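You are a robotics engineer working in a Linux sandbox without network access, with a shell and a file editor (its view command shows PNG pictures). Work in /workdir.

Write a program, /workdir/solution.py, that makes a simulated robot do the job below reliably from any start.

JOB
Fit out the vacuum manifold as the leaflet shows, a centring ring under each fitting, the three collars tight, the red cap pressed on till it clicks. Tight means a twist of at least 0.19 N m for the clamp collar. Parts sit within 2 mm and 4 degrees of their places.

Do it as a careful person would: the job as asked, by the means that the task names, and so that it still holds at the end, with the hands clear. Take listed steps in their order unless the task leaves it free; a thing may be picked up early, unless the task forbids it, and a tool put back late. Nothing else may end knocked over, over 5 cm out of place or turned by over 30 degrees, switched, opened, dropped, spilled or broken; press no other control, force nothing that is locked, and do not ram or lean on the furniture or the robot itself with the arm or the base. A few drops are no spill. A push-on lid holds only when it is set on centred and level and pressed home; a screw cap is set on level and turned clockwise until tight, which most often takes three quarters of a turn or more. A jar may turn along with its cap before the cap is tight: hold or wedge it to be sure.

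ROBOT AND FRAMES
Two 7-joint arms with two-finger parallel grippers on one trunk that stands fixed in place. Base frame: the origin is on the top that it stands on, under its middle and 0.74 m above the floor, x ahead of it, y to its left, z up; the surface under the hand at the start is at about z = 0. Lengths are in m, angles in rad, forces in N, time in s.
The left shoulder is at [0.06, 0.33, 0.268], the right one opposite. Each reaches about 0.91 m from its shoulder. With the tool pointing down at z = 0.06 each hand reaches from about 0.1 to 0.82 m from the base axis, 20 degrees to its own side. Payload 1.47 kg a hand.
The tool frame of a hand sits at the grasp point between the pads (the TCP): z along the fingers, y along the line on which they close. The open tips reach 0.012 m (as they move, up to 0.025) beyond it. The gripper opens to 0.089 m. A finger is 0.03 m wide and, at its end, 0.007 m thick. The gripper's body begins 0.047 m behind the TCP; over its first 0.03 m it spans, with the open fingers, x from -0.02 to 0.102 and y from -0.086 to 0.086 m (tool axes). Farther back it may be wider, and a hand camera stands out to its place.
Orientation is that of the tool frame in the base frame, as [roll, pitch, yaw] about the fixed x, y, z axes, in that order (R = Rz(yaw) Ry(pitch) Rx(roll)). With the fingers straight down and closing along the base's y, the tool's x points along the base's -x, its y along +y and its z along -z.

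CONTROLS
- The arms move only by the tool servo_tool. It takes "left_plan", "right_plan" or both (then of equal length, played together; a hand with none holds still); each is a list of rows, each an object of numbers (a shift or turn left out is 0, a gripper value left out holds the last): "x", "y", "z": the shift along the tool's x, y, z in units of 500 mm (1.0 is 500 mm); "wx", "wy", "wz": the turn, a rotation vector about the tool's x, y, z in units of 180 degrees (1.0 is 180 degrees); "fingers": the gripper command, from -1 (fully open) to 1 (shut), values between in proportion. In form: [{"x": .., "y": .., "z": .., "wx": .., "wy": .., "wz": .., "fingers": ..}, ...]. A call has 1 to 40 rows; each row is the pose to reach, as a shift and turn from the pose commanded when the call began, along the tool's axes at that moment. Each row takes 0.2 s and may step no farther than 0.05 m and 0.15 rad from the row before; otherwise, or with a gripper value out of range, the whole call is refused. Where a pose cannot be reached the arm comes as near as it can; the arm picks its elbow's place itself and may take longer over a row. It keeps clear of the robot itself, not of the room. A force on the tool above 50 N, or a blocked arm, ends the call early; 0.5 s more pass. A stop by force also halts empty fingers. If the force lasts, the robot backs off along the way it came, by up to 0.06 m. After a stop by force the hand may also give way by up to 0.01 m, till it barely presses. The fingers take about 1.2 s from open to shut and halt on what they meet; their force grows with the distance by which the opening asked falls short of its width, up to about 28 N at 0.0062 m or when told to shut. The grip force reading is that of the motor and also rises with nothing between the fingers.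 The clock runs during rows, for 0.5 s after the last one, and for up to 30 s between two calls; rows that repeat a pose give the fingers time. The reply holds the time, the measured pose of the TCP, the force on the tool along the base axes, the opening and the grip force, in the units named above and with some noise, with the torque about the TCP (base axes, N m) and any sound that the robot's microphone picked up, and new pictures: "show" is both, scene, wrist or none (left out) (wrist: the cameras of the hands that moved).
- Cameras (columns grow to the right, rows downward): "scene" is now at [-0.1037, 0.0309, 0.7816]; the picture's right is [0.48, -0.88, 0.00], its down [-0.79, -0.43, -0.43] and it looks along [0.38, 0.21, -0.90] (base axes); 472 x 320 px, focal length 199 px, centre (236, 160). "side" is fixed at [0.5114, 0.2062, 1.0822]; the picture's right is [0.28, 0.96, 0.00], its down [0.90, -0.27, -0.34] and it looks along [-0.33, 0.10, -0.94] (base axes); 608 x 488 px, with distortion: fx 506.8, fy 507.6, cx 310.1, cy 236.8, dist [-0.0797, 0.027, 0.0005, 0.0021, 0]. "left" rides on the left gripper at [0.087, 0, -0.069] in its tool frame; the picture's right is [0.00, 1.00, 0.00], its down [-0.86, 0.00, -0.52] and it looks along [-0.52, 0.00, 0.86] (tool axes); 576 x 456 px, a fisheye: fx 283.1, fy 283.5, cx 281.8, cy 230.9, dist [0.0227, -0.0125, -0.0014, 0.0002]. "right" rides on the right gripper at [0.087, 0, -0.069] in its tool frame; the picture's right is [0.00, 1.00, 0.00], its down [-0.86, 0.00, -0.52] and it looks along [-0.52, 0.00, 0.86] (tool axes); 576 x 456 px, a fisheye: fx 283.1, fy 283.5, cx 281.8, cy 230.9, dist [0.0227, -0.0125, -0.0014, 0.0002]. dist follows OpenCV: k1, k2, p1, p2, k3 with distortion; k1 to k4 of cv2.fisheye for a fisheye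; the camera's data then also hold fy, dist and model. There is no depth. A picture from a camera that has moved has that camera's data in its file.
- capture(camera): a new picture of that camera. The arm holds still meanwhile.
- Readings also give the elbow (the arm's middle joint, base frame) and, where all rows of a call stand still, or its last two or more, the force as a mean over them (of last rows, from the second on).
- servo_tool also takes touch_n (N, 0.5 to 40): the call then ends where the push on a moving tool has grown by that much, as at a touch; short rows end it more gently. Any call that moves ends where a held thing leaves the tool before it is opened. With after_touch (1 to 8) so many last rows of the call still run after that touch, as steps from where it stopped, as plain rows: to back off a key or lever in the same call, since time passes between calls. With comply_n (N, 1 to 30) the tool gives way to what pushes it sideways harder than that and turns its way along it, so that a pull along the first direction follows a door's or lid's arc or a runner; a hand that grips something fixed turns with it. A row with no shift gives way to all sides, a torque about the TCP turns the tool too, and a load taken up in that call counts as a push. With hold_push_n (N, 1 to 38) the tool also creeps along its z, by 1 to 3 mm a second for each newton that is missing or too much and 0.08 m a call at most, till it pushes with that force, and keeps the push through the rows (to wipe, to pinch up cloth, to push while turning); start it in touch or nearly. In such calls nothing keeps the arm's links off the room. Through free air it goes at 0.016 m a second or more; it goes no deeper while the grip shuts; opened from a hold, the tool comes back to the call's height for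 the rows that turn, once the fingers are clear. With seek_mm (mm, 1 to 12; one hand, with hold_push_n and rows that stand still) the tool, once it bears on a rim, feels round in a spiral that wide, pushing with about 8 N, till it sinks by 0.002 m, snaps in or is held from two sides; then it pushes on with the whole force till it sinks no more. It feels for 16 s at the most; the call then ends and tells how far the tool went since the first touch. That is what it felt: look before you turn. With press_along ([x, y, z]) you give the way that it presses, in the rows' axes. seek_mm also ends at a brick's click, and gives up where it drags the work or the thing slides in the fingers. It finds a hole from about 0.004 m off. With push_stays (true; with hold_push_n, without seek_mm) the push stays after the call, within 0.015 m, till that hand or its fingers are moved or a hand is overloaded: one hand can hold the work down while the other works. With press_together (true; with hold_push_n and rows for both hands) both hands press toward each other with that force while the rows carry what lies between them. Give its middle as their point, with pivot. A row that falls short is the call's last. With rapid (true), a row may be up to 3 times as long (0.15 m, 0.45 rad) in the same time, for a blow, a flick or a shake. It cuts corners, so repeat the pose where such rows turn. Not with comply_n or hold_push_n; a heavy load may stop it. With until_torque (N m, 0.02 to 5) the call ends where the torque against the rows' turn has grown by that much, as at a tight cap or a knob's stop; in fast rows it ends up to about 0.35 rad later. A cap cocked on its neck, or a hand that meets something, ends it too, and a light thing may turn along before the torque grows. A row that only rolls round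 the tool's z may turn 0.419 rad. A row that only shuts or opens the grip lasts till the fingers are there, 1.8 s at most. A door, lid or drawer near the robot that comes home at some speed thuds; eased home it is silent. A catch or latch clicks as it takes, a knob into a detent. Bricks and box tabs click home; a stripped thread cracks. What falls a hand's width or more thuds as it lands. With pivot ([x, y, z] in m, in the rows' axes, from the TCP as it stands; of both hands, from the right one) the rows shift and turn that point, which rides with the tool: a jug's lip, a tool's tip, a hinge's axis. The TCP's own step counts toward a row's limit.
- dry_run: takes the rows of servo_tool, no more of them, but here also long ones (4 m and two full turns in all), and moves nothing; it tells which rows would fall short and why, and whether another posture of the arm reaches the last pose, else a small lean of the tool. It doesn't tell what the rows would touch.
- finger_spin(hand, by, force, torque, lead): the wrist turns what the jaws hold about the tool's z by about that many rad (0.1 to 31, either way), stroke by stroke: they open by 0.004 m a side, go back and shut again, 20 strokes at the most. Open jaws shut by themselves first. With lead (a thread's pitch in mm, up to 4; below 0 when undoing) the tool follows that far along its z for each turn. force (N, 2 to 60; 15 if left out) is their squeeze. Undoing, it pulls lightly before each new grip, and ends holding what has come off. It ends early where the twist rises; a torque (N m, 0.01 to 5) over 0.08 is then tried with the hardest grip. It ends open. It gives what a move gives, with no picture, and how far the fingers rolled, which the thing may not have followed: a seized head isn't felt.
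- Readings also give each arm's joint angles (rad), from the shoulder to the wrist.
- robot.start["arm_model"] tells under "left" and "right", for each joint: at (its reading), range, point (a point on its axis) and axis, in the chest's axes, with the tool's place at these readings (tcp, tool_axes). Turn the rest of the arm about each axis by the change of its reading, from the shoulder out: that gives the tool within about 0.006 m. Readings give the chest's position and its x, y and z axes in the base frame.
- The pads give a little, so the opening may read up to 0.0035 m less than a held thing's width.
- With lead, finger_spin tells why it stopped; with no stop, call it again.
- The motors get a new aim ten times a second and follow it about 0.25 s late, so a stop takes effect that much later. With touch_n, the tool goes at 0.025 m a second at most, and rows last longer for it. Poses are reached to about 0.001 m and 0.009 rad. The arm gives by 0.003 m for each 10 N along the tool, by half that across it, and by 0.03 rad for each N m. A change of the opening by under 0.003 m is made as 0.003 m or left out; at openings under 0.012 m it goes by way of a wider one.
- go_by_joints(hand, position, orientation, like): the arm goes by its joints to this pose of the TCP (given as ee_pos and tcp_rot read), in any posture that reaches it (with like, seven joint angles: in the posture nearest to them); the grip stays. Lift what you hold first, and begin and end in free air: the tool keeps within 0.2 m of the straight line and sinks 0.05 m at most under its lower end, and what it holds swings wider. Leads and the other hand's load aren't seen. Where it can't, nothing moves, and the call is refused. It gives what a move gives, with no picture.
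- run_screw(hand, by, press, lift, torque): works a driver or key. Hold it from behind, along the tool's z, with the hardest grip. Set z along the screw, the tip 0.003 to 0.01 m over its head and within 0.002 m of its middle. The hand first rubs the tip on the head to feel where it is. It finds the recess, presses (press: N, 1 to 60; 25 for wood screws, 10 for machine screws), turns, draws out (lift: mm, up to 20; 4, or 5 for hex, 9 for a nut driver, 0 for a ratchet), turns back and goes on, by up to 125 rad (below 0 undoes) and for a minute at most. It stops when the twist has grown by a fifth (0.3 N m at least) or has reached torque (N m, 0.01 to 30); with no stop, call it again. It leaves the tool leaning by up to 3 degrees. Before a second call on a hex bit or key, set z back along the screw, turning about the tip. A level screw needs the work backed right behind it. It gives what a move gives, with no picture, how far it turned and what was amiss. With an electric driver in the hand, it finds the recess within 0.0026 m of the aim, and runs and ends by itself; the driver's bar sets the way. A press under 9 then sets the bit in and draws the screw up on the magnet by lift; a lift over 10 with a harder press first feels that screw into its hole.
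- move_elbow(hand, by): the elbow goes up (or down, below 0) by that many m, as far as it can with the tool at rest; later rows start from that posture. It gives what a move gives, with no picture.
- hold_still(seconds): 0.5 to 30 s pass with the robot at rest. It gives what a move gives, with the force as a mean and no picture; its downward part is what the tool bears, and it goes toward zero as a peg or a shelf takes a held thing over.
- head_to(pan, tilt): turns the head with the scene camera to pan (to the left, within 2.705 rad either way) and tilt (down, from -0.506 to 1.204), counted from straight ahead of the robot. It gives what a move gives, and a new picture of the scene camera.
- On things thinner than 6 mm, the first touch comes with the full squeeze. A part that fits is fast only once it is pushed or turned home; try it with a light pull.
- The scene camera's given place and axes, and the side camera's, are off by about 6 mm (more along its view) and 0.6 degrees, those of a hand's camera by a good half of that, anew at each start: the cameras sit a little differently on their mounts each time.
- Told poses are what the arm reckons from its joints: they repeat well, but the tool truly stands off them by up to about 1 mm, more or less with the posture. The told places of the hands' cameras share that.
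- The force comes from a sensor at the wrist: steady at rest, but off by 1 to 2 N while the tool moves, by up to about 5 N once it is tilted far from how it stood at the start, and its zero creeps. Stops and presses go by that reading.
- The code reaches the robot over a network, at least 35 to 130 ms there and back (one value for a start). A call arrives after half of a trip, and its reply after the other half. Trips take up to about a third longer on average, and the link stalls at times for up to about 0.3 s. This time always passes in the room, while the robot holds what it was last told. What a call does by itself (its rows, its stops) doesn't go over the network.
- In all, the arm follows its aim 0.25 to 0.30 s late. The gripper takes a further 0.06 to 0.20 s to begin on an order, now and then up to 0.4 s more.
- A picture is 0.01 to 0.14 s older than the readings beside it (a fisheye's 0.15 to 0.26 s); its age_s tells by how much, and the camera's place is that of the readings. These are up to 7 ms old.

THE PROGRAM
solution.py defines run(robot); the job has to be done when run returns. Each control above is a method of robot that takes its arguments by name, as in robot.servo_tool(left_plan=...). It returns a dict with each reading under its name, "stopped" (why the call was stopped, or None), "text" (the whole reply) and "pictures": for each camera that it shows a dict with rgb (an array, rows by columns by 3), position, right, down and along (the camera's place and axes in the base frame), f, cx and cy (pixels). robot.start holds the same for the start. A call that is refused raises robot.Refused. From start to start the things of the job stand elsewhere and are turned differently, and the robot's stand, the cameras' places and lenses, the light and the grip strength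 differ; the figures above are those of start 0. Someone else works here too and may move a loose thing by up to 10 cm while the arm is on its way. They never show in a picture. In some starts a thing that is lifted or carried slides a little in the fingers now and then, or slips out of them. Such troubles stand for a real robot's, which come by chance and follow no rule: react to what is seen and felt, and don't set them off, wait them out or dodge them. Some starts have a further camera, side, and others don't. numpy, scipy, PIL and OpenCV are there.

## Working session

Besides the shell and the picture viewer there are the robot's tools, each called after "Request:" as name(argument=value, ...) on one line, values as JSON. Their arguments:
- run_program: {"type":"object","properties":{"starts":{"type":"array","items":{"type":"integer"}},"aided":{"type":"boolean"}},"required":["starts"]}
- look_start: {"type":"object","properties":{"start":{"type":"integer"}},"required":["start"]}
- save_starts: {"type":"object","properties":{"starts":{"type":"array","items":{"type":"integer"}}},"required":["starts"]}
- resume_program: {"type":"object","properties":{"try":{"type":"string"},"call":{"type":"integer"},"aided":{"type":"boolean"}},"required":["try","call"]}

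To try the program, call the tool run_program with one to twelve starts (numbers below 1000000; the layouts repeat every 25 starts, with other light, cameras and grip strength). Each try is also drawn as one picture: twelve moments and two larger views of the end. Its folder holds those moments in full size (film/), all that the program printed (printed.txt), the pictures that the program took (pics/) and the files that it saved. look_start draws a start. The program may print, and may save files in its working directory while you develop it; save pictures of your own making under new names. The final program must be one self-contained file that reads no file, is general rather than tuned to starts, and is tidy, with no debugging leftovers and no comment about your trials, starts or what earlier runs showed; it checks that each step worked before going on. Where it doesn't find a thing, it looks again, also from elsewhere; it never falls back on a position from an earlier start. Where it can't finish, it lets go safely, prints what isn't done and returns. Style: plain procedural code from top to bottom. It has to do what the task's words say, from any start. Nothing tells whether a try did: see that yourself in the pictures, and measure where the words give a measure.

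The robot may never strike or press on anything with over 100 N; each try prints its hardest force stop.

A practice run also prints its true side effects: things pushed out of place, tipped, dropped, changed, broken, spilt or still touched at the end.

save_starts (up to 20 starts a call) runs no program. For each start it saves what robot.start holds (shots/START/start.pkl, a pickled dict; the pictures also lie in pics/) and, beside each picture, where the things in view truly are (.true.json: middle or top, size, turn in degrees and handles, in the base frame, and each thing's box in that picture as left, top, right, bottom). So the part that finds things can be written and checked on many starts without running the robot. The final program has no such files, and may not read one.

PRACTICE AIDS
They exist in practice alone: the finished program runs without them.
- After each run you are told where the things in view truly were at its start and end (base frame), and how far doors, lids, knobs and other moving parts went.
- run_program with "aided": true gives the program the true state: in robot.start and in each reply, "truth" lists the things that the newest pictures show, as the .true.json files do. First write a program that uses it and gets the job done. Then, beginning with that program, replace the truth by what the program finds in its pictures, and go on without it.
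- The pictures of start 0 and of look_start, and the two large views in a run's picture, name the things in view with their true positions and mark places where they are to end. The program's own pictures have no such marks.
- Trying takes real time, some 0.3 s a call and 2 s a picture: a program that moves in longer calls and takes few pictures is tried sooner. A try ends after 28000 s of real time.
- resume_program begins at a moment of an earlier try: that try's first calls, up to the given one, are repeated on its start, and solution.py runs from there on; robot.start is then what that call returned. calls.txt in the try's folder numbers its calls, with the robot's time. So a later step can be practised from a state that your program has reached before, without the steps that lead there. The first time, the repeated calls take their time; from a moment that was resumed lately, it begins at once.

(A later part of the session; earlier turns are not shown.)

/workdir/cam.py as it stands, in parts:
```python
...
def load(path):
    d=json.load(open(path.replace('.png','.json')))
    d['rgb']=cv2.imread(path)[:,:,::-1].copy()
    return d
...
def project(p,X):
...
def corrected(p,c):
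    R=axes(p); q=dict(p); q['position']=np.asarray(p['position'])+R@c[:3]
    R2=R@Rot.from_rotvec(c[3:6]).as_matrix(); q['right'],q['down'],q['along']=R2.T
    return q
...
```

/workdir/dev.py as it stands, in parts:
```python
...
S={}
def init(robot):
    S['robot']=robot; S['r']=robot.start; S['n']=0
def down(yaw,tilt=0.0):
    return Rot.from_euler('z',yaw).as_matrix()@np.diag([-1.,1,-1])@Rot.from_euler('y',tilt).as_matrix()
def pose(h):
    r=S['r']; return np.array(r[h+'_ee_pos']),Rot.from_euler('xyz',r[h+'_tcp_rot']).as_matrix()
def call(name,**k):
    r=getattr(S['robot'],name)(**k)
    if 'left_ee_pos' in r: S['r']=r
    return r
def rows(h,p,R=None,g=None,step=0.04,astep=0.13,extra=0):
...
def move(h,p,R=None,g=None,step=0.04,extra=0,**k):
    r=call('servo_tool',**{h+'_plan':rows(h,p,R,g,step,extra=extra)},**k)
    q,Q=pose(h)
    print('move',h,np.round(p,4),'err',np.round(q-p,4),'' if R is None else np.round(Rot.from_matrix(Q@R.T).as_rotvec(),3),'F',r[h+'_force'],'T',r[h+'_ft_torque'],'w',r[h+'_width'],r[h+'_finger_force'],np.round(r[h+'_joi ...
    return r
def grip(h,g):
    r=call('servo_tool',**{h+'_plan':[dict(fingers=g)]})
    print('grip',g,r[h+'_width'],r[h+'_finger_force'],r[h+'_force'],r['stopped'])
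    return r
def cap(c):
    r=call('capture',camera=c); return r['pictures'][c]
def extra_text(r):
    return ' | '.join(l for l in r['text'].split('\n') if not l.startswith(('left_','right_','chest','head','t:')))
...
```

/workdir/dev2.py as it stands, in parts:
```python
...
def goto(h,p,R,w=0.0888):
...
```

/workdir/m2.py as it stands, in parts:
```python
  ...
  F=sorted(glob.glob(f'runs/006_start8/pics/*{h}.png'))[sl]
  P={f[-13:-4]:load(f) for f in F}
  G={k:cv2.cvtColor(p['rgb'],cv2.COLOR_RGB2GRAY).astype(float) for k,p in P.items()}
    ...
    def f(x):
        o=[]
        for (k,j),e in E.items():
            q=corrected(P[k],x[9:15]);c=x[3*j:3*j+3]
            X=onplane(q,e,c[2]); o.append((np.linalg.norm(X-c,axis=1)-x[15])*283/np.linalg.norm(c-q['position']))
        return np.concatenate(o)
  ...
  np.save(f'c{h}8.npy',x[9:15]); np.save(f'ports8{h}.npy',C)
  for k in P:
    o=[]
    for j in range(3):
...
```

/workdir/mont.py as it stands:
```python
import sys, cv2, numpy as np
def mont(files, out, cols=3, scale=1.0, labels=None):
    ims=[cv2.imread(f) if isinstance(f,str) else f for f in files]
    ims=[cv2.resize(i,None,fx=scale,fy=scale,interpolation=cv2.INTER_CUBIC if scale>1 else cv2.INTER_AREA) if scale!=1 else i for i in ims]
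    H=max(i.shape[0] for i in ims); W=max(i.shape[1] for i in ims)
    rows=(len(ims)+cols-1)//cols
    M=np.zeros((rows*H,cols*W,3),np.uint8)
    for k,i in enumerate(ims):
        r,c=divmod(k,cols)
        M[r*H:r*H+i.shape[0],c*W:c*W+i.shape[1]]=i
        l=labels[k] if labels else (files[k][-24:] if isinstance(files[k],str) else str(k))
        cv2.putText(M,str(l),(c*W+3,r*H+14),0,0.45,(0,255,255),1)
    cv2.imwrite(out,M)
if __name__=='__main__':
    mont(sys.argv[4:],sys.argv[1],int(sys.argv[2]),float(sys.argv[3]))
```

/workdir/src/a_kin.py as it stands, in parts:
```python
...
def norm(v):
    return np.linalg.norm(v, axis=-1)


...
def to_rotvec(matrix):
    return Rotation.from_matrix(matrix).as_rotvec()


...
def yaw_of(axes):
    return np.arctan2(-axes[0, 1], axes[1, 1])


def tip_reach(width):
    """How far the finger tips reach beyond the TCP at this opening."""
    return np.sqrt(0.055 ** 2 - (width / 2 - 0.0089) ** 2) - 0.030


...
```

```bash
cd /workdir; python3 - <<'E'
s=open('m2.py').read()
s=s.replace("  P={f[-13:-4]","  F+=[f'runs/003_start8/pics/{k}_{h}.png' for k in (['002','005','007','010','012','016'] if h=='right' else ['053','032'])]\n  P={f[5:8]+f[-13:-4]")
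s=s.replace("  for k in P:\n    o=[]","  for k in []:\n    o=[]")
open('m2.py','w').write(s)
E
python3 m2.py
cat > m3.py <<'E'
from cam import *
from mont import mont
import sys
def side(name,xy,h,zr=(-0.005,0.08),res=0.0002,c=None,w=0.035):
    """the picture warped on the upright plane through the axis, facing the camera"""
    p=corrected(load(name),np.load(f'c{h}8.npy') if c is None else c)
    v=np.array(xy)-p['position'][:2];v/=np.linalg.norm(v);u=np.array([v[1],-v[0]])
    a,z=np.meshgrid(np.arange(-w,w,res),np.arange(zr[1],zr[0],-res))
    uv=project(p,np.stack([xy[0]+a*u[0],xy[1]+a*u[1],z],-1)).astype(np.float32)
    im=cv2.remap(p['rgb'],uv[...,0],uv[...,1],cv2.INTER_CUBIC)[:,:,::-1].copy()
    for zz in np.arange(np.ceil(zr[0]*200)/200,zr[1],0.005):
        for aa in np.arange(-w,w,0.005): cv2.circle(im,(int(round((aa+w)/res)),int(round((zr[1]-zz)/res))),1,(0,255,255) if abs(aa)>1e-6 and round(zz*200)%4 else (0,0,255),-1)
    return im
if __name__=='__main__':
  D='runs/003_start8/pics/'
  mont([side(D+'037_left.png',(0.529,0.56),'left'),side(D+'037_left.png',(0.478,0.198),'left'),side(D+'018_right.png',(0.478,0.198),'right'),side(D+'007_right.png',(0.232,0.348),'right'),side(D+'037_left.png',(0.436,0.391),'left'),side(D+'023_right.png',(0.371,0.15),'right'),side(D+'023_right.png',(0.2487,0.1746),'right',(0.005,0.09)),side(D+'023_right.png',(0.262,0.04),'right'),side(D+'055_left.png',(0.232,0.348),'left'),side(D+'037_left.png',(0.382,0.346),'left')],'v/a.png',5)
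E
python3 m3.py
```

```text
right [ 0.1844  0.1109  0.0696  0.2487  0.1746  0.0694  0.313   0.2384  0.0692 -0.0011 -0.001  -0.0001 -0.0084 -0.0025  0.0025  0.0104] 0.1929496497092474
[0.0906 0.0906]
left [ 0.1866  0.1111  0.0703  0.2503  0.1749  0.0702  0.314   0.2385  0.0702 -0.0038  0.0004 -0.001   0.001   0.001  -0.0006  0.0103] 0.15663453101780764
[0.0901 0.09  ]
```

View /workdir/v/a.png

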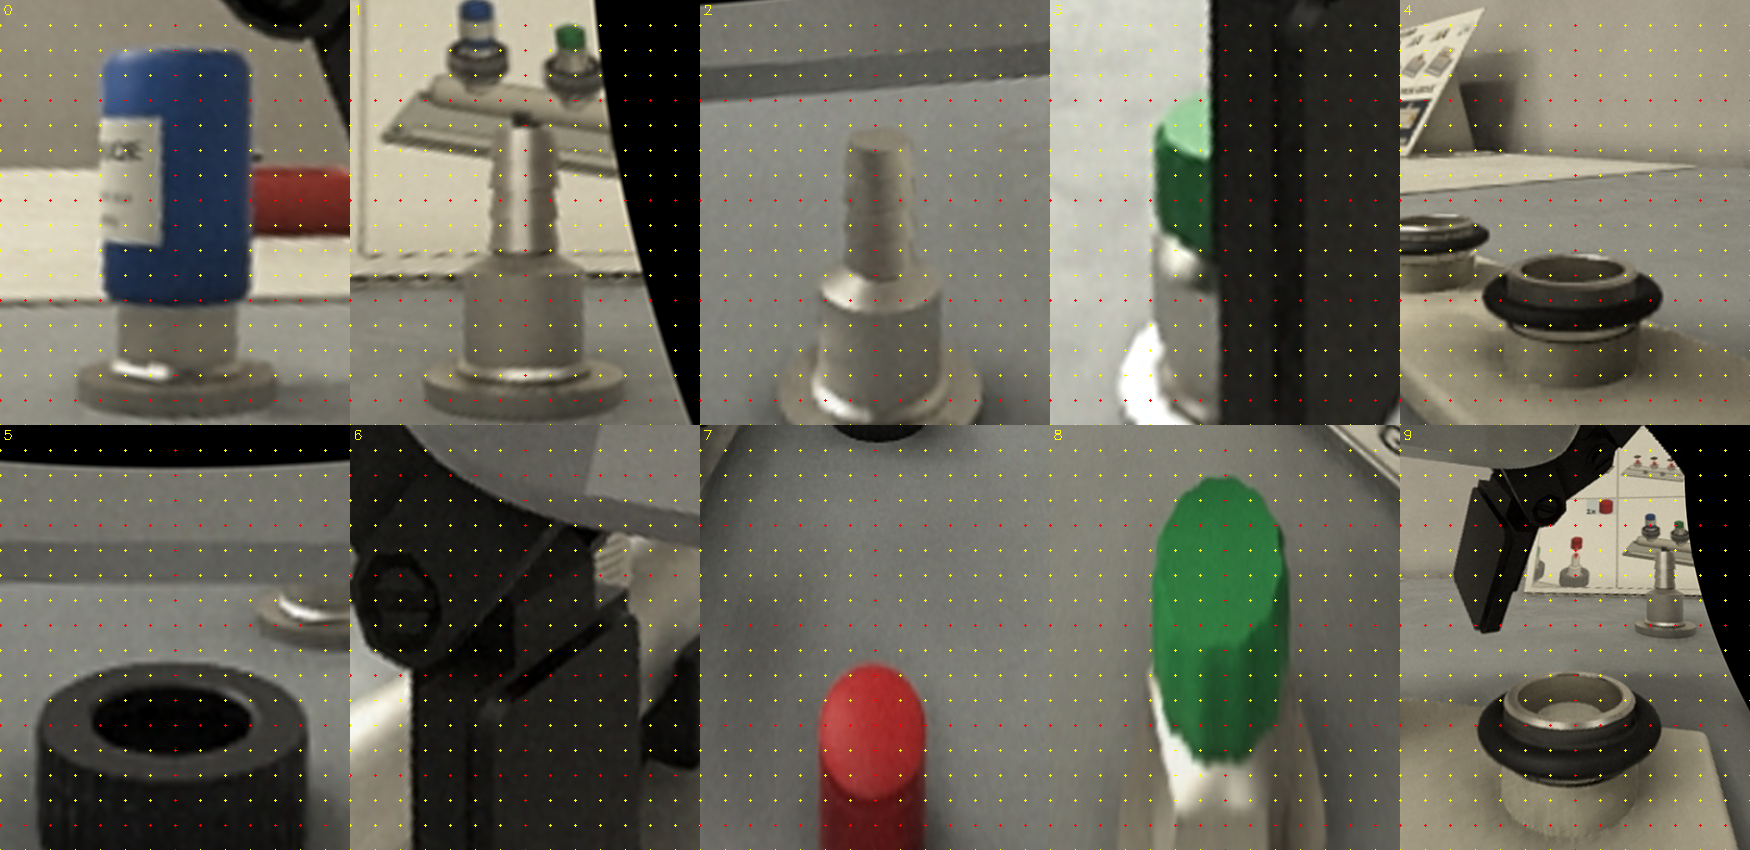

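```bash
cd /workdir; cat >> dev2.py <<'E'
def gw(w): return float(np.clip(1-2*w/0.0888,-1,1))
def settle(h,p,R):
    for _ in range(3):
        q,Q=pose(h)
        if norm(q-p)<0.0003 and norm(to_rotvec(Q@R.T))<0.003: break
        call('servo_tool',**{h+'_plan':rows(h,p,R,extra=1)})
        q,Q=pose(h);print('   settle',(q-p),to_rotvec(Q@R.T).round(3))
def truth(name,near):
    T=[t for t in S['r'].get('truth',[]) if t['name']==name]
    if T:
        t=min(T,key=lambda t:norm(np.array(t['centre'][:2])-near[:2]));print('   truth',name,t['centre'],t['tilt'],t['yaw'],t['foot_top_z'])
def pick(h,xy,tipz,w,yaw,hover=0.06):
    z=tipz+tip_reach(w);R=down(yaw);p=np.array([*xy,z])
    grip(h,gw(min(0.0888,w+0.024)))
    goto(h,p+[0,0,hover],R);call('hold_still',seconds=0.5);cap(h)
    move(h,p,R,step=0.02);settle(h,p,R);grip(h,1);call('hold_still',seconds=0.5);cap(h)
    move(h,p+[0,0,0.1],R,step=0.02,extra=1);cap(h)
def lower(h,xy,z0,z1,yaw,touch=3):
    R=down(yaw);p=np.array([*xy,z0]);move(h,p,R,step=0.02);settle(h,p,R);cap(h)
    r=move(h,[*xy,z1],R,step=0.003,touch_n=touch);print('  at',pose(h)[0]);cap(h)
E
cat > solution.py <<'E'
import sys,os
sys.path.insert(0,'/workdir')
from dev2 import *
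def run(robot):
    init(robot)
    P=np.array([[0.3140,0.2385],[0.2503,0.1749],[0.1866,0.1111]])
    goto('right',[0.25,-0.3,0.25],down(0))
    h='left';yaw=-2.36
    for k,xy in enumerate([(0.382,0.346),(0.436,0.391),(0.49,0.436)]):
        pick(h,np.array(xy)+[0.001,0],0.018,0.036,yaw)
        goto(h,[*P[k],0.15],down(yaw));cap(h)
        lower(h,P[k],0.106,0.09,yaw)
        grip(h,gw(0.05));cap(h)
        move(h,[*P[k],0.16],down(yaw),extra=1);r=call('capture',camera=h);S['r']['truth']=r['truth'];truth('centring ring',P[k])
    for k,(name,xy,tip,w) in enumerate([('gauge head',(0.529,0.56),0.04,0.03),('vent valve',(0.232,0.348),0.037,0.027),('hose nozzle',(0.478,0.198),0.012,0.024)]):
        pick(h,np.array(xy)+[0.001,0],tip,w,yaw,0.08)
        z=0.079+tip+tip_reach(w)
        move(h,[*xy,z+0.09],down(yaw))
        goto(h,[*P[k],z+0.09],down(yaw));move(h,[*P[k],z+0.04],down(yaw),extra=1);cap(h)
        lower(h,P[k],z+0.008,z-0.008,yaw)
        grip(h,gw(0.05));cap(h)
        move(h,[*P[k],0.22],down(yaw),extra=1);r=call('capture',camera=h);S['r']['truth']=r['truth'];truth(name,P[k])
E
```

```text
(no output)
```

Request:
run_program(starts=[8], aided=true)

```text
start 8: the program ran to its end; ended at 162 s after 161 calls; force stops 0; side effects: none; picture: runs/007_start8/film.png
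truly, at the start (base frame, m): centring ring middle [0.49, 0.436, 0.021], turned -140.0 degrees; gauge head middle [0.529, 0.56, 0.035], turned -156.0 degrees; centring ring middle [0.436, 0.391, 0.021], turned -140.0 degrees; vent valve middle [0.232, 0.348, 0.028], turned -115.0 degrees; centring ring middle [0.382, 0.346, 0.021], turned -140.0 degrees; hose nozzle middle [0.478, 0.198, 0.027], turned -158.0 degrees; clamp collar middle [0.289, -0.146, 0.011], turned 128.0 degrees; clamp collar middle [0.215, -0.097, 0.011], turned 42.0 degrees; clamp collar middle [0.371, 0.15, 0.011], turned 24.0 degrees; dust cap middle [0.262, 0.04, 0.012], turned 64.0 degrees; leaflet middle [0.614, -0.029, 0.133], turned -134.0 degrees; ring stand middle [0.436, 0.391, 0.011], turned -140.0 degrees
truly, at the end (base frame, m): centring ring middle [0.186, 0.111, 0.076], turned -135.0 degrees; gauge head middle [0.313, 0.238, 0.113], turned -156.0 degrees; centring ring middle [0.25, 0.174, 0.076], turned -135.0 degrees; vent valve middle [0.25, 0.175, 0.106], turned -115.0 degrees; centring ring middle [0.313, 0.238, 0.076], turned -135.0 degrees; hose nozzle middle [0.186, 0.111, 0.105], turned -160.0 degrees; clamp collar middle [0.289, -0.146, 0.011], turned 128.0 degrees; clamp collar middle [0.215, -0.097, 0.011], turned 42.0 degrees; clamp collar middle [0.371, 0.15, 0.011], turned 24.0 degrees; dust cap middle [0.262, 0.04, 0.012], turned 64.0 degrees; ring stand middle [0.436, 0.391, 0.011], turned -140.0 degrees
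0] w 0.05 0.0 [0.58, -0.83, 0.09, 2.73, 0.07, 1.24, 1.4] None
   truth vent valve [0.25, 0.175, 0.106] 0 -115.0 [0.078, 0.133]
grip -0.08108108108108114 0.05 0.0 [0.2, 0.0, -0.2] None
goto left [0.479  0.198  0.1169] clear 0.063 1 plan 0.0
    q [ 0.16  0.06  0.15  2.32 -0.01  0.76  1.1 ] dq [ 0.06  0.   -0.06 -0.    0.01  0.01 -0.01] err [0.0002 0.0007 0.0001] [ 0.001  0.007 -0.002] dt 1.8 None 
move left [0.479  0.198  0.0369] err [ 0.0004 -0.0008 -0.0005] [ 0.     0.    -0.002] F [0.1, -0.1, -0.1] T [0.02, 0.02, 0.0] w 0.05 0.0 [0.22, 0.25, 0.08, 2.36, -0.04, 0.53, 1.12] None
   settle [ 0.0001  0.0001 -0.0001] [ 0.     0.    -0.002]
grip 1 0.0257 27.8 [0.3, 0.0, 0.0] None
move left [0.479  0.198  0.1369] err [-0.0007  0.0003  0.0004] [-0.001 -0.001  0.002] F [0.2, -0.2, -1.0] T [0.03, 0.03, -0.01] w 0.0257 27.7 [0.22, 0.02, 0.09, 2.3, -0.0, 0.82, 1.09] None
move left [0.478  0.198  0.2059] err [ 0.0002  0.0006 -0.0005] [-0.003  0.004 -0.005] F [0.1, -0.4, -0.5] T [0.07, 0.02, -0.01] w 0.0257 28.1 [0.21, -0.08, 0.09, 2.19, 0.01, 1.03, 1.07] None
goto left [0.1866 0.1111 0.2059] clear 0.100 1 plan 0.0
    q [ 0.82 -0.8   0.2   2.74  0.15  1.19  1.68] dq [-0.03 -0.    0.03 -0.    0.03  0.01 -0.03] err [-0.0005 -0.0001 -0.    ] [ 0.001  0.001 -0.007] dt 1.7 None 
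move left [0.1866 0.1111 0.1559] err [-0.0002  0.0003  0.0002] [0.001 0.001 0.002] F [0.3, -0.3, -0.6] T [0.04, 0.04, 0.0] w 0.0251 27.9 [0.78, -0.74, 0.27, 2.86, 0.21, 1.02, 1.66] None
move left [0.1866 0.1111 0.1239] err [ 0.0006 -0.0001 -0.0003] [0.001 0.001 0.003] F [0.1, -0.1, -0.8] T [0.01, 0.0, 0.0] w 0.0251 27.4 [0.78, -0.66, 0.3, 2.92, 0.23, 0.88, 1.65] None
   settle [ 0.0006 -0.0003  0.0001] [0.001 0.001 0.002]
   settle [-0.0005 -0.0005 -0.0003] [-0.008 -0.001  0.002]
   settle [0.0004 0.0006 0.0004] [ 0.001  0.001 -0.007]
move left [0.1866 0.1111 0.1079] err [ 0.     -0.0003  0.0097] [ 0.002 -0.005 -0.004] F [0.1, 0.2, 0.4] T [0.04, 0.01, 0.0] w 0.0251 27.8 [0.78, -0.65, 0.3, 2.92, 0.24, 0.86, 1.65] stopped in row 5 (left hand): the force on the tool changed by as much as was asked; the commanded pose now lies on the row's line, as far along as the tool got
  at [0.1866 0.1108 0.1176]
grip -0.12612612612612617 0.05 0.1 [0.2, -0.3, 0.0] None
move left [0.1866 0.1111 0.22  ] err [ 0.0003 -0.0001 -0.0003] [0.004 0.001 0.005] F [0.0, 0.0, 0.1] T [0.01, -0.01, 0.0] w 0.05 0.1 [0.75, -0.81, 0.25, 2.7, 0.19, 1.24, 1.65] None
   truth hose nozzle [0.186, 0.111, 0.105] 0 -160.0 [0.078, 0.132]
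```

```bash
cd /workdir; grep -v '^    q\|^goto' runs/007_start8/printed.txt | sed 's/T \[.*\] w/w/; s/\[[-0-9., ]*\] \(None\|stopped\)/\1/' | cut -c1-150 | head -100
```

```text
grip -0.3513513513513513 0.0599 0.0 None
move left [0.383  0.346  0.0422] err [-0.0004 -0.0003  0.0002] [-0.001  0.002  0.002] F [0.2, -0.3, 0.6] w 0.0599 0.0 None
   settle [ 0.0004 -0.0001  0.0003] [-0.002  0.001 -0.007]
   settle [ 0.0002  0.0009 -0.0009] [-0.    -0.007  0.002]
   settle [-0.0004 -0.0006  0.0001] [0.007 0.003 0.002]
grip 1 0.0343 27.9 None
move left [0.383  0.346  0.1422] err [0.0002 0.0002 0.0004] [-0.002  0.002 -0.007] F [-0.2, -0.3, -0.3] w 0.0343 28.0 None
move left [0.314  0.2385 0.106 ] err [ 0.0006 -0.0005 -0.0008] [0.    0.    0.001] F [-0.1, 0.1, 0.0] w 0.0343 28.1 None
   settle [-0.0007  0.0003  0.0005] [-0.001 -0.001 -0.007]
   settle [ 0.0003 -0.0004  0.0002] [-0.001 -0.001  0.002]
   settle [0.0003 0.0006 0.0003] [-0.001 -0.001  0.003]
move left [0.314  0.2385 0.09  ] err [-0.0002  0.0003  0.0089] [-0.001 -0.001  0.002] F [-0.2, -0.2, -0.5] w 0.0343 28.0 stopped in row 5 (left hand):
  at [0.3138 0.2388 0.0989]
grip -0.12612612612612617 0.0505 0.0 None
move left [0.314  0.2385 0.16  ] err [0.     0.     0.0008] [-0.     0.003 -0.005] F [0.1, -0.2, -0.2] w 0.0505 0.0 None
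   truth centring ring [0.313, 0.239, 0.076] 0 -135.0 [0.071, 0.081]
grip -0.3513513513513513 0.0605 0.1 None
move left [0.437  0.391  0.0422] err [-0.0004 -0.0002 -0.0008] [ 0.001 -0.002 -0.007] F [0.0, 0.2, 0.3] w 0.0605 0.0 None
   settle [0.0007 0.     0.0006] [ 0.002 -0.004  0.002]
   settle [-0.0003 -0.0001 -0.0005] [-0.001  0.006  0.002]
   settle [-0.0006  0.0008  0.0005] [ 0.001 -0.003  0.001]
grip 1 0.0343 27.0 None
move left [0.437  0.391  0.1422] err [ 0.0002 -0.0004 -0.0004] [-0.     0.003 -0.006] F [0.2, -0.1, -0.4] w 0.0343 27.6 None
move left [0.2503 0.1749 0.106 ] err [0.0003 0.0001 0.0004] [-0.005  0.002 -0.007] F [0.3, -0.2, -0.2] w 0.0343 26.6 None
   settle [ 0.      0.     -0.0008] [ 0.006 -0.004  0.003]
   settle [0.0001 0.0002 0.0003] [-0.005  0.002  0.003]
   settle [-0.0002 -0.0009  0.0003] [ 0.005  0.003 -0.007]
move left [0.2503 0.1749 0.09  ] err [-0.0005 -0.0001  0.0087] [-0.001 -0.004  0.003] F [-0.2, 0.1, 0.3] w 0.0343 26.9 stopped in row 5 (left hand): t
  at [0.2498 0.1748 0.0987]
grip -0.12612612612612617 0.0505 0.2 None
move left [0.2503 0.1749 0.16  ] err [0.0006 0.0001 0.    ] [-0.003 -0.005  0.003] F [0.2, -0.2, -0.5] w 0.0505 0.0 None
   truth centring ring [0.249, 0.174, 0.076] 0 -135.0 [0.071, 0.081]
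grip -0.3513513513513513 0.0605 0.1 None
move left [0.491  0.436  0.0422] err [0.0009 0.0013 0.0011] [-0.006 -0.002  0.   ] F [0.4, -0.2, -0.3] w 0.0605 0.0 None
   settle [-0.0005 -0.0002 -0.0005] [0.004 0.001 0.   ]
   settle [-0.0003 -0.0001 -0.0004] [0.004 0.001 0.   ]
   settle [0.0007 0.0002 0.0003] [-0.006 -0.002  0.   ]
grip 1 0.0343 27.4 None
move left [0.491  0.436  0.1422] err [-0.0009 -0.0001 -0.0008] [-0.005 -0.     0.   ] F [0.5, 0.0, -0.1] w 0.0343 27.3 None
move left [0.1866 0.1111 0.106 ] err [ 0.0001 -0.0001 -0.0005] [-0.     0.003  0.   ] F [0.2, -0.2, -0.1] w 0.034 27.0 None
   settle [0.     0.     0.0006] [ 0.002 -0.007  0.   ]
   settle [ 0.0001 -0.0001  0.0006] [-0.     0.003  0.   ]
   settle [-0.0001  0.     -0.0005] [-0.     0.003  0.   ]
move left [0.1866 0.1111 0.09  ] err [-0.0001 -0.0002  0.0114] [-0.     0.003  0.   ] F [0.4, -0.1, -0.1] w 0.034 26.6 stopped in row 3 (left hand): t
  at [0.1865 0.1109 0.1014]
grip -0.12612612612612617 0.0505 0.0 None
move left [0.1866 0.1111 0.16  ] err [-0.0006  0.0004  0.0007] [-0.002 -0.006  0.   ] F [-0.3, 0.0, -0.1] w 0.0505 0.1 None
   truth centring ring [0.186, 0.111, 0.076] 0 -135.0 [0.071, 0.081]
grip -0.21621621621621623 0.0543 0.0 None
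move left [0.53   0.56   0.0647] err [-0.0004  0.0014 -0.0005] [ 0.003 -0.     0.   ] F [-0.1, -0.3, 0.3] w 0.0543 0.1 None
   settle [ 0.     -0.0005  0.0005] [-0.006 -0.003  0.   ]
   settle [-0.0005  0.0006 -0.0007] [0.002 0.009 0.   ]
   settle [ 0.0003 -0.0004 -0.0002] [ 0.003 -0.     0.   ]
grip 1 0.03 27.6 None
move left [0.53   0.56   0.1647] err [-0.0006  0.0004  0.0003] [-0.003 -0.006  0.   ] F [0.2, -0.1, -1.1] w 0.03 27.8 None
move left [0.529  0.56   0.2337] err [-0.0001 -0.0002  0.0007] [ 0.003 -0.    -0.002] F [0.5, -0.6, -0.7] w 0.03 27.8 None
move left [0.314  0.2385 0.1837] err [0.0001 0.0003 0.0002] [0.    0.    0.004] F [0.4, -0.2, -1.4] w 0.03 28.1 None
move left [0.314  0.2385 0.1517] err [ 0.0001  0.     -0.0007] [0.    0.    0.004] F [0.1, -0.2, -1.0] w 0.03 27.7 None
   settle [0.0001 0.0002 0.0003] [-0.    -0.    -0.005]
   settle [0.     0.0003 0.0002] [-0.    -0.    -0.005]
   settle [ 0.0003 -0.0008 -0.0003] [-0.001  0.002  0.005]
move left [0.314  0.2385 0.1357] err [ 0.0008 -0.0003  0.007 ] [-0.001 -0.001  0.003] F [-0.1, 0.0, -0.5] w 0.03 28.0 stopped in row 6 (left hand): th
  at [0.3148 0.2382 0.1427]
grip -0.12612612612612617 0.05 0.0 None
move left [0.314  0.2385 0.22  ] err [0.     0.0003 0.0004] [ 0.001 -0.006 -0.005] F [0.4, -0.6, -0.3] w 0.05 0.1 None
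   truth gauge head [0.313, 0.238, 0.113] 0 -156.0 [0.078, 0.147]
grip -0.14864864864864868 0.05 0.0 None
move left [0.233  0.348  0.0618] err [ 0.0003  0.     -0.0005] [-0.006 -0.    -0.005] F [0.2, -0.7, 0.0] w 0.05 0.0 None
   settle [ 0.0004 -0.0002 -0.0002] [ 0.005 -0.002  0.002]
   settle [0.0005 0.0001 0.0007] [-0.003 -0.003  0.002]
   settle [-0.0007 -0.0001 -0.0003] [ 0.003  0.006 -0.007]
grip 1 0.0267 28.2 None
move left [0.233  0.348  0.1618] err [-0.0002  0.0003  0.0006] [-0.005 -0.003  0.002] F [0.2, 0.5, -1.4] w 0.0267 28.0 None
move left [0.232  0.348  0.2308] err [ 0.0001 -0.0002 -0.0008] [ 0.003 -0.001  0.001] F [0.3, 0.1, -1.6] w 0.0267 27.7 None
move left [0.2503 0.1749 0.1808] err [ 0.0002  0.0008 -0.0001] [-0.002  0.004  0.002] F [0.2, -0.4, -1.2] w 0.0267 27.4 None
move left [0.2503 0.1749 0.1488] err [-0.0002 -0.0003  0.0004] [-0.004  0.    -0.007] F [0.2, -0.2, -1.6] w 0.0267 28.2 None
   settle [-0.0003  0.     -0.    ] [-0.002 -0.006  0.002]
   settle [ 0.0009  0.0003 -0.0004] [0.007 0.004 0.002]
   settle [ 0.  0. -0.] [-0.003  0.001  0.002]
move left [0.2503 0.1749 0.1328] err [-0.0001 -0.0002  0.0067] [-0. -0.  0.] F [-0.2, 0.0, 0.3] w 0.0267 27.9 stopped in row 6 (left hand): the force 
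  at [0.2502 0.1747 0.1395]
grip -0.12612612612612617 0.0497 0.0 None
move left [0.2503 0.1749 0.22  ] err [-0.0004  0.0001  0.    ] [0. 0. 0.] F [0.1, -0.2, -0.1] w 0.05 0.0 None
   truth vent valve [0.25, 0.175, 0.106] 0 -115.0 [0.078, 0.133]
grip -0.08108108108108114 0.05 0.0 None
move left [0.479  0.198  0.0369] err [ 0.0004 -0.0008 -0.0005] [ 0.     0.    -0.002] F [0.1, -0.1, -0.1] w 0.05 0.0 None
   settle [ 0.0001  0.0001 -0.0001] [ 0.     0.    -0.002]
grip 1 0.0257 27.8 None
move left [0.479  0.198  0.1369] err [-0.0007  0.0003  0.0004] [-0.001 -0.001  0.002] F [0.2, -0.2, -1.0] w 0.0257 27.7 None
move left [0.478  0.198  0.2059] err [ 0.0002  0.0006 -0.0005] [-0.003  0.004 -0.005] F [0.1, -0.4, -0.5] w 0.0257 28.1 None
move left [0.1866 0.1111 0.1559] err [-0.0002  0.0003  0.0002] [0.001 0.001 0.002] F [0.3, -0.3, -0.6] w 0.0251 27.9 None
move left [0.1866 0.1111 0.1239] err [ 0.0006 -0.0001 -0.0003] [0.001 0.001 0.003] F [0.1, -0.1, -0.8] w 0.0251 27.4 None
   settle [ 0.0006 -0.0003  0.0001] [0.001 0.001 0.002]
   settle [-0.0005 -0.0005 -0.0003] [-0.008 -0.001  0.002]
   settle [0.0004 0.0006 0.0004] [ 0.001  0.001 -0.007]
move left [0.1866 0.1111 0.1079] err [ 0.     -0.0003  0.0097] [ 0.002 -0.005 -0.004] F [0.1, 0.2, 0.4] w 0.0251 27.8 stopped in row 5 (left hand): th
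  at [0.1866 0.1108 0.1176]
grip -0.12612612612612617 0.05 0.1 None
move left [0.1866 0.1111 0.22  ] err [ 0.0003 -0.0001 -0.0003] [0.004 0.001 0.005] F [0.0, 0.0, 0.1] w 0.05 0.1 None
   truth hose nozzle [0.186, 0.111, 0.105] 0 -160.0 [0.078, 0.132]
```

```bash
cd /workdir; cat > solution.py <<'E'
import sys,os
sys.path.insert(0,'/workdir')
from dev2 import *
def show(h,r,tag=''):
    p,R=pose(h);print(tag,p,'yaw %.2f'%yaw_of(R),'F',r[h+'_force'],'T',r[h+'_ft_torque'],r[h+'_width'],r[h+'_finger_force'],'q7',r[h+'_joint angles'][6],extra_text(r)[:300])
def run(robot):
    init(robot);S['top']=0.13
    P=np.array([[0.3140,0.2385],[0.2503,0.1749],[0.1866,0.1111]])
    h='left';yaw=-2.36
    k=2
    pick(h,np.array((0.371,0.15))+[0.001,0],0.013,0.054,yaw,0.15)
    z=0.013+tip_reach(0.054)
    move(h,[0.372,0.15,z+0.18],down(yaw))
    goto(h,[*P[k],z+0.18],down(yaw));cap(h)
    lower(h,P[k],z+0.14,z+0.09,yaw)
    r=move(h,[*P[k],z+0.05],down(yaw),step=0.003,touch_n=3);show(h,r,'touch');cap(h)
    for s in range(5):
        for i in range(4):
            r=call('servo_tool',left_plan=[dict(wz=0.2*j/np.pi) for j in (1,2,3,3,3)],hold_push_n=5,until_torque=0.3);show(h,r,'turn')
            if r['stopped']:break
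        r=call('capture',camera=h);S['r']['truth']=r['truth'];truth('clamp collar',P[k])
        if S['r']['stopped']: break
        grip(h,gw(0.064))
        p,R=pose(h)
        r=call('servo_tool',left_plan=[dict(wz=-0.4*j/np.pi) for j in range(1,7)]);show(h,r,'back')
        r=grip(h,1);show(h,r,'grip')
E
```

```text
(no output)
```

Request:
resume_program(try="runs/007_start8", call=161, aided=true)

```text
start 8: the program ran to its end; ended at 248 s after 62 calls; force stops 0; side effects: gm collar2 is still touched; picture: runs/008_start8/film.png
truly, at the start (base frame, m): centring ring middle [0.49, 0.436, 0.021], turned -140.0 degrees; gauge head middle [0.529, 0.56, 0.035], turned -156.0 degrees; centring ring middle [0.436, 0.391, 0.021], turned -140.0 degrees; vent valve middle [0.232, 0.348, 0.028], turned -115.0 degrees; centring ring middle [0.382, 0.346, 0.021], turned -140.0 degrees; hose nozzle middle [0.478, 0.198, 0.027], turned -158.0 degrees; clamp collar middle [0.289, -0.146, 0.011], turned 128.0 degrees; clamp collar middle [0.215, -0.097, 0.011], turned 42.0 degrees; clamp collar middle [0.371, 0.15, 0.011], turned 24.0 degrees; dust cap middle [0.262, 0.04, 0.012], turned 64.0 degrees; leaflet middle [0.614, -0.029, 0.133], turned -134.0 degrees; ring stand middle [0.436, 0.391, 0.011], turned -140.0 degrees
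truly, at the end (base frame, m): centring ring middle [0.186, 0.111, 0.076], turned -135.0 degrees; gauge head middle [0.313, 0.238, 0.113], turned -156.0 degrees; centring ring middle [0.25, 0.174, 0.076], turned -135.0 degrees; vent valve middle [0.25, 0.175, 0.106], turned -115.0 degrees; centring ring middle [0.313, 0.238, 0.076], turned -135.0 degrees; hose nozzle middle [0.186, 0.111, 0.105], turned -160.0 degrees; clamp collar middle [0.289, -0.146, 0.011], turned 128.0 degrees; clamp collar middle [0.215, -0.097, 0.011], turned 42.0 degrees; clamp collar middle [0.186, 0.111, 0.081], turned 67.0 degrees; dust cap middle [0.262, 0.04, 0.012], turned 64.0 degrees; ring stand middle [0.436, 0.391, 0.011], turned -140.0 degrees; leaflet middle [0.614, -0.029, 0.133], turned -134.0 degrees
l's z of: [5.76, -2.094]
grip 1 0.054 27.5 [-0.1, -0.4, -0.6] None
grip [0.1864 0.1112 0.0995] yaw -2.36 F [-0.1, -0.4, -0.6] T [0.08, 0.05, -0.05] 0.054 27.5 q7 1.566 left joints allow a turn about the tool's z of: [5.76, -2.094]
turn [0.1864 0.1109 0.0993] yaw -2.96 F [-1.0, 2.4, 6.0] T [0.09, 0.08, 0.03] 0.054 27.5 q7 1.045 left joints allow a turn about the tool's z of: [5.061, -2.618]
turn [0.1864 0.1107 0.0991] yaw 2.72 F [-0.7, 2.6, 6.1] T [0.09, 0.09, 0.03] 0.054 27.1 q7 0.518 left joints allow a turn about the tool's z of: [4.538, -3.142]
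turn [0.1863 0.1108 0.0988] yaw 2.12 F [-1.4, 2.2, 6.0] T [0.26, -0.11, 0.04] 0.054 27.8 q7 -0.014 left joints allow a turn about the tool's z of: [3.84, -3.84]
turn [0.186  0.1107 0.0986] yaw 1.52 F [-1.0, 1.7, 3.3] T [0.04, 0.01, 0.03] 0.054 27.4 q7 -0.543 left joints allow a turn about the tool's z of: [3.316, -4.363]
   truth clamp collar [0.186, 0.111, 0.081] 0 -156.0 [0.07, 0.092]
grip -0.4414414414414414 0.064 0.1 [0.2, -0.1, -0.3] None
back [0.1864 0.111  0.0968] yaw -2.36 F [-0.2, -0.1, 0.2] T [0.03, -0.03, -0.01] 0.064 0.1 q7 1.56 left joints allow a turn about the tool's z of: [5.76, -1.92]
grip 1 0.0532 27.1 [-0.3, 0.2, 0.2] None
grip [0.1863 0.1113 0.0969] yaw -2.36 F [-0.3, 0.2, 0.2] T [-0.01, 0.01, -0.01] 0.0532 27.1 q7 1.552 left joints allow a turn about the tool's z of: [5.76, -1.92]
turn [0.1863 0.111  0.0966] yaw -2.96 F [-0.6, 2.9, 5.3] T [0.0, 0.01, 0.02] 0.0532 26.8 q7 1.03 left joints allow a turn about the tool's z of: [5.061, -2.618]
turn [0.1863 0.1108 0.0965] yaw 2.72 F [-0.1, 1.9, 3.0] T [0.06, 0.04, 0.03] 0.0532 27.1 q7 0.504 left joints allow a turn about the tool's z of: [4.538, -3.142]
turn [0.1863 0.1105 0.0962] yaw 2.12 F [-1.7, 2.3, 5.8] T [0.11, -0.01, 0.02] 0.0532 26.3 q7 -0.035 left joints allow a turn about the tool's z of: [3.84, -3.84]
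turn [0.186  0.1104 0.0959] yaw 1.52 F [-1.6, 2.1, 5.7] T [0.1, 0.05, 0.03] 0.0532 26.8 q7 -0.562 left joints allow a turn about the tool's z of: [3.316, -4.363]
   truth clamp collar [0.186, 0.111, 0.081] 0 67.0 [0.07, 0.092]
grip -0.4414414414414414 0.0645 0.1 [0.3, -0.5, -0.1] None
back [0.1866 0.1103 0.0949] yaw -2.36 F [0.6, -0.6, -0.4] T [0.09, 0.09, -0.01] 0.0645 0.0 q7 1.527 left joints allow a turn about the tool's z of: [5.76, -1.92]
grip 1 0.0537 27.5 [0.1, -0.3, 0.2] None
grip [0.1864 0.1112 0.0945] yaw -2.36 F [0.1, -0.3, 0.2] T [0.1, 0.04, 0.0] 0.0537 27.5 q7 1.525 left joints allow a turn about the tool's z of: [5.76, -1.92]
```

```bash
cd /workdir; grep -v '^    q\|^goto\|settle' runs/008*/printed.txt | sed 's/right joints allow[^|]*//; s/left joints allow[^|]*//' | cut -c1-250 | head -60
```

```text
grip -0.7567567567567566 0.078 0.1 [0.0, -0.1, 0.0] None
move left [0.372  0.15   0.0349] err [-0.0004  0.0003 -0.0002] [ 0.001  0.004 -0.004] F [0.4, -0.2, 0.1] T [0.03, 0.06, 0.0] w 0.078 0.1 [0.48, 0.05, 0.04, 2.65, -0.0, 0.45, 1.31] None
grip 1 0.0532 27.1 [0.2, -0.8, 0.1] None
move left [0.372  0.15   0.1349] err [-0.0006 -0.0005  0.0007] [ 0.003  0.003 -0.002] F [0.5, -0.1, -0.9] T [0.02, 0.06, -0.01] w 0.0532 27.1 [0.47, -0.23, 0.05, 2.57, 0.01, 0.8, 1.29] None
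move left [0.372  0.15   0.2149] err [0.0011 0.0004 0.0003] [ 0.003  0.003 -0.002] F [0.5, -0.4, -1.0] T [0.06, 0.08, -0.01] w 0.0532 27.4 [0.46, -0.35, 0.05, 2.43, 0.02, 1.07, 1.28] None
move left [0.1866 0.1111 0.1749] err [0.     0.0001 0.0003] [-0.001 -0.001  0.   ] F [0.2, -0.5, -0.5] T [0.08, 0.02, 0.0] w 0.0532 27.2 [0.78, -0.77, 0.26, 2.82, 0.2, 1.09, 1.66] None
move left [0.1866 0.1111 0.1249] err [ 0.0006 -0.0003 -0.0003] [-0.001 -0.001  0.   ] F [0.1, -0.2, -1.0] T [0.04, 0.01, 0.0] w 0.0532 27.0 [0.78, -0.67, 0.29, 2.92, 0.23, 0.88, 1.65] None
  at [0.1872 0.1108 0.1246]
move left [0.1866 0.1111 0.0849] err [-0.0005  0.0001  0.0242] [0.005 0.002 0.   ] F [0.5, -2.0, -1.7] T [0.15, 0.17, -0.02] w 0.0524 25.2 [0.78, -0.62, 0.31, 2.94, 0.24, 0.82, 1.65] stopped in row 7 (left hand): the force on the tool changed by as m
touch [0.1861 0.1112 0.1091] yaw -2.36 F [0.5, -2.0, -1.7] T [0.15, 0.17, -0.02] 0.0524 25.2 q7 1.649 | stopped in row 7 (left hand): the force on the tool changed by as much as was asked; the commanded pose now lies on the row's line, as far along a
turn [0.1862 0.1111 0.109 ] yaw -2.96 F [-0.5, 2.3, 5.7] T [0.09, 0.12, 0.03] 0.0521 25.1 q7 1.119 
turn [0.1861 0.1109 0.1088] yaw 2.72 F [0.2, 0.6, 3.3] T [0.1, 0.12, 0.04] 0.0521 25.3 q7 0.586 
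turn [0.186  0.1108 0.1086] yaw 2.12 F [-0.9, -0.4, 3.2] T [0.2, -0.15, 0.04] 0.0521 25.1 q7 0.054 
turn [0.186  0.1107 0.1081] yaw 1.52 F [-0.9, 0.4, 2.9] T [0.09, -0.16, 0.03] 0.0521 25.4 q7 -0.473 
   truth clamp collar [0.186, 0.111, 0.084] 0 -107.0 [0.073, 0.095]
grip -0.4414414414414414 0.0637 0.1 [0.0, -0.5, -0.2] None
back [0.1866 0.111  0.1062] yaw -2.35 F [0.2, -0.9, -0.1] T [0.14, 0.03, -0.01] 0.0637 0.1 q7 1.623 
grip 1 0.054 27.3 [0.1, -0.2, 0.3] None
grip [0.1862 0.1114 0.1061] yaw -2.36 F [0.1, -0.2, 0.3] T [0.06, 0.03, -0.03] 0.054 27.3 q7 1.62 
turn [0.1862 0.1112 0.1059] yaw -2.96 F [-0.8, 2.3, 5.2] T [0.04, 0.06, 0.03] 0.054 27.2 q7 1.089 
turn [0.1862 0.1111 0.1057] yaw 2.72 F [0.1, 1.3, 3.0] T [0.07, 0.07, 0.03] 0.054 27.0 q7 0.56 
turn [0.1861 0.1107 0.1056] yaw 2.12 F [-0.8, 2.1, 5.8] T [0.16, 0.07, 0.03] 0.054 27.3 q7 0.033 
turn [0.186  0.1108 0.1054] yaw 1.52 F [-1.6, 2.9, 5.5] T [0.0, 0.06, 0.03] 0.054 27.1 q7 -0.501 
   truth clamp collar [0.186, 0.111, 0.083] 0 115.0 [0.072, 0.094]
grip -0.4414414414414414 0.064 0.2 [0.1, 0.3, -0.4] None
back [0.1867 0.1112 0.1033] yaw -2.36 F [0.4, -0.6, 0.0] T [0.09, 0.06, -0.01] 0.064 0.1 q7 1.595 
grip 1 0.0532 27.9 [0.3, -0.6, -0.2] None
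grip [0.1866 0.1113 0.1033] yaw -2.36 F [0.3, -0.6, -0.2] T [0.1, 0.05, -0.02] 0.0532 27.9 q7 1.593 
turn [0.1867 0.111  0.103 ] yaw -2.96 F [-0.8, 1.3, 3.1] T [0.06, 0.05, 0.03] 0.0532 26.9 q7 1.065 
turn [0.1868 0.1108 0.1027] yaw 2.72 F [-1.3, 2.5, 5.6] T [0.05, 0.04, 0.01] 0.0529 26.5 q7 0.532 
turn [0.1866 0.1102 0.1023] yaw 2.12 F [-1.6, -1.2, 4.0] T [0.1, 0.01, 0.03] 0.0529 25.7 q7 0.003 
turn [0.1861 0.1095 0.1019] yaw 1.52 F [-5.9, -2.3, 4.3] T [0.11, 0.04, 0.04] 0.0524 24.9 q7 -0.529 
   truth clamp collar [0.186, 0.111, 0.082] 0 -19.0 [0.071, 0.093]
grip -0.4414414414414414 0.0637 0.1 [0.2, -0.2, -0.1] None
back [0.1865 0.111  0.0994] yaw -2.36 F [0.3, -0.1, -0.3] T [0.02, 0.05, -0.01] 0.0637 0.1 q7 1.573 
grip 1 0.054 27.5 [-0.1, -0.4, -0.6] None
grip [0.1864 0.1112 0.0995] yaw -2.36 F [-0.1, -0.4, -0.6] T [0.08, 0.05, -0.05] 0.054 27.5 q7 1.566 
turn [0.1864 0.1109 0.0993] yaw -2.96 F [-1.0, 2.4, 6.0] T [0.09, 0.08, 0.03] 0.054 27.5 q7 1.045 
turn [0.1864 0.1107 0.0991] yaw 2.72 F [-0.7, 2.6, 6.1] T [0.09, 0.09, 0.03] 0.054 27.1 q7 0.518 
turn [0.1863 0.1108 0.0988] yaw 2.12 F [-1.4, 2.2, 6.0] T [0.26, -0.11, 0.04] 0.054 27.8 q7 -0.014 
turn [0.186  0.1107 0.0986] yaw 1.52 F [-1.0, 1.7, 3.3] T [0.04, 0.01, 0.03] 0.054 27.4 q7 -0.543 
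   truth clamp collar [0.186, 0.111, 0.081] 0 -156.0 [0.07, 0.092]
grip -0.4414414414414414 0.064 0.1 [0.2, -0.1, -0.3] None
back [0.1864 0.111  0.0968] yaw -2.36 F [-0.2, -0.1, 0.2] T [0.03, -0.03, -0.01] 0.064 0.1 q7 1.56 
grip 1 0.0532 27.1 [-0.3, 0.2, 0.2] None
grip [0.1863 0.1113 0.0969] yaw -2.36 F [-0.3, 0.2, 0.2] T [-0.01, 0.01, -0.01] 0.0532 27.1 q7 1.552 
turn [0.1863 0.111  0.0966] yaw -2.96 F [-0.6, 2.9, 5.3] T [0.0, 0.01, 0.02] 0.0532 26.8 q7 1.03 
turn [0.1863 0.1108 0.0965] yaw 2.72 F [-0.1, 1.9, 3.0] T [0.06, 0.04, 0.03] 0.0532 27.1 q7 0.504 
turn [0.1863 0.1105 0.0962] yaw 2.12 F [-1.7, 2.3, 5.8] T [0.11, -0.01, 0.02] 0.0532 26.3 q7 -0.035 
turn [0.186  0.1104 0.0959] yaw 1.52 F [-1.6, 2.1, 5.7] T [0.1, 0.05, 0.03] 0.0532 26.8 q7 -0.562 
   truth clamp collar [0.186, 0.111, 0.081] 0 67.0 [0.07, 0.092]
grip -0.4414414414414414 0.0645 0.1 [0.3, -0.5, -0.1] None
back [0.1866 0.1103 0.0949] yaw -2.36 F [0.6, -0.6, -0.4] T [0.09, 0.09, -0.01] 0.0645 0.0 q7 1.527 
grip 1 0.0537 27.5 [0.1, -0.3, 0.2] None
grip [0.1864 0.1112 0.0945] yaw -2.36 F [0.1, -0.3, 0.2] T [0.1, 0.04, 0.0] 0.0537 27.5 q7 1.525 
```

```bash
cd /workdir; tail -2 runs/008_start8/calls.txt; cat > solution.py <<'E'
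import sys,os
sys.path.insert(0,'/workdir')
from dev2 import *
def show(h,r,tag=''):
    p,R=pose(h);print(tag,r['t'],p,'yaw %.2f'%yaw_of(R),'F',r[h+'_force'],'T',r[h+'_ft_torque'],r[h+'_width'],r[h+'_finger_force'],'q7',r[h+'_joint angles'][6],extra_text(r)[:400])
def run(robot):
    init(robot);S['top']=0.13
    P=np.array([[0.3140,0.2385],[0.2503,0.1749],[0.1866,0.1111]])
    h='left';yaw=-2.36
    k=2
    grip(h,gw(0.064))
    move(h,[*P[k],0.104],down(yaw))
    for i in range(7):
        r=call('finger_spin',hand=h,by=3.0 if i<6 else 20,force=25,torque=0.25,lead=2.0);show(h,r,'spin')
        r=call('capture',camera=h);S['r']['truth']=r['truth'];truth('clamp collar',P[k])
E
```

```text
222 246.2 s servo_tool
223 248.2 s servo_tool
```

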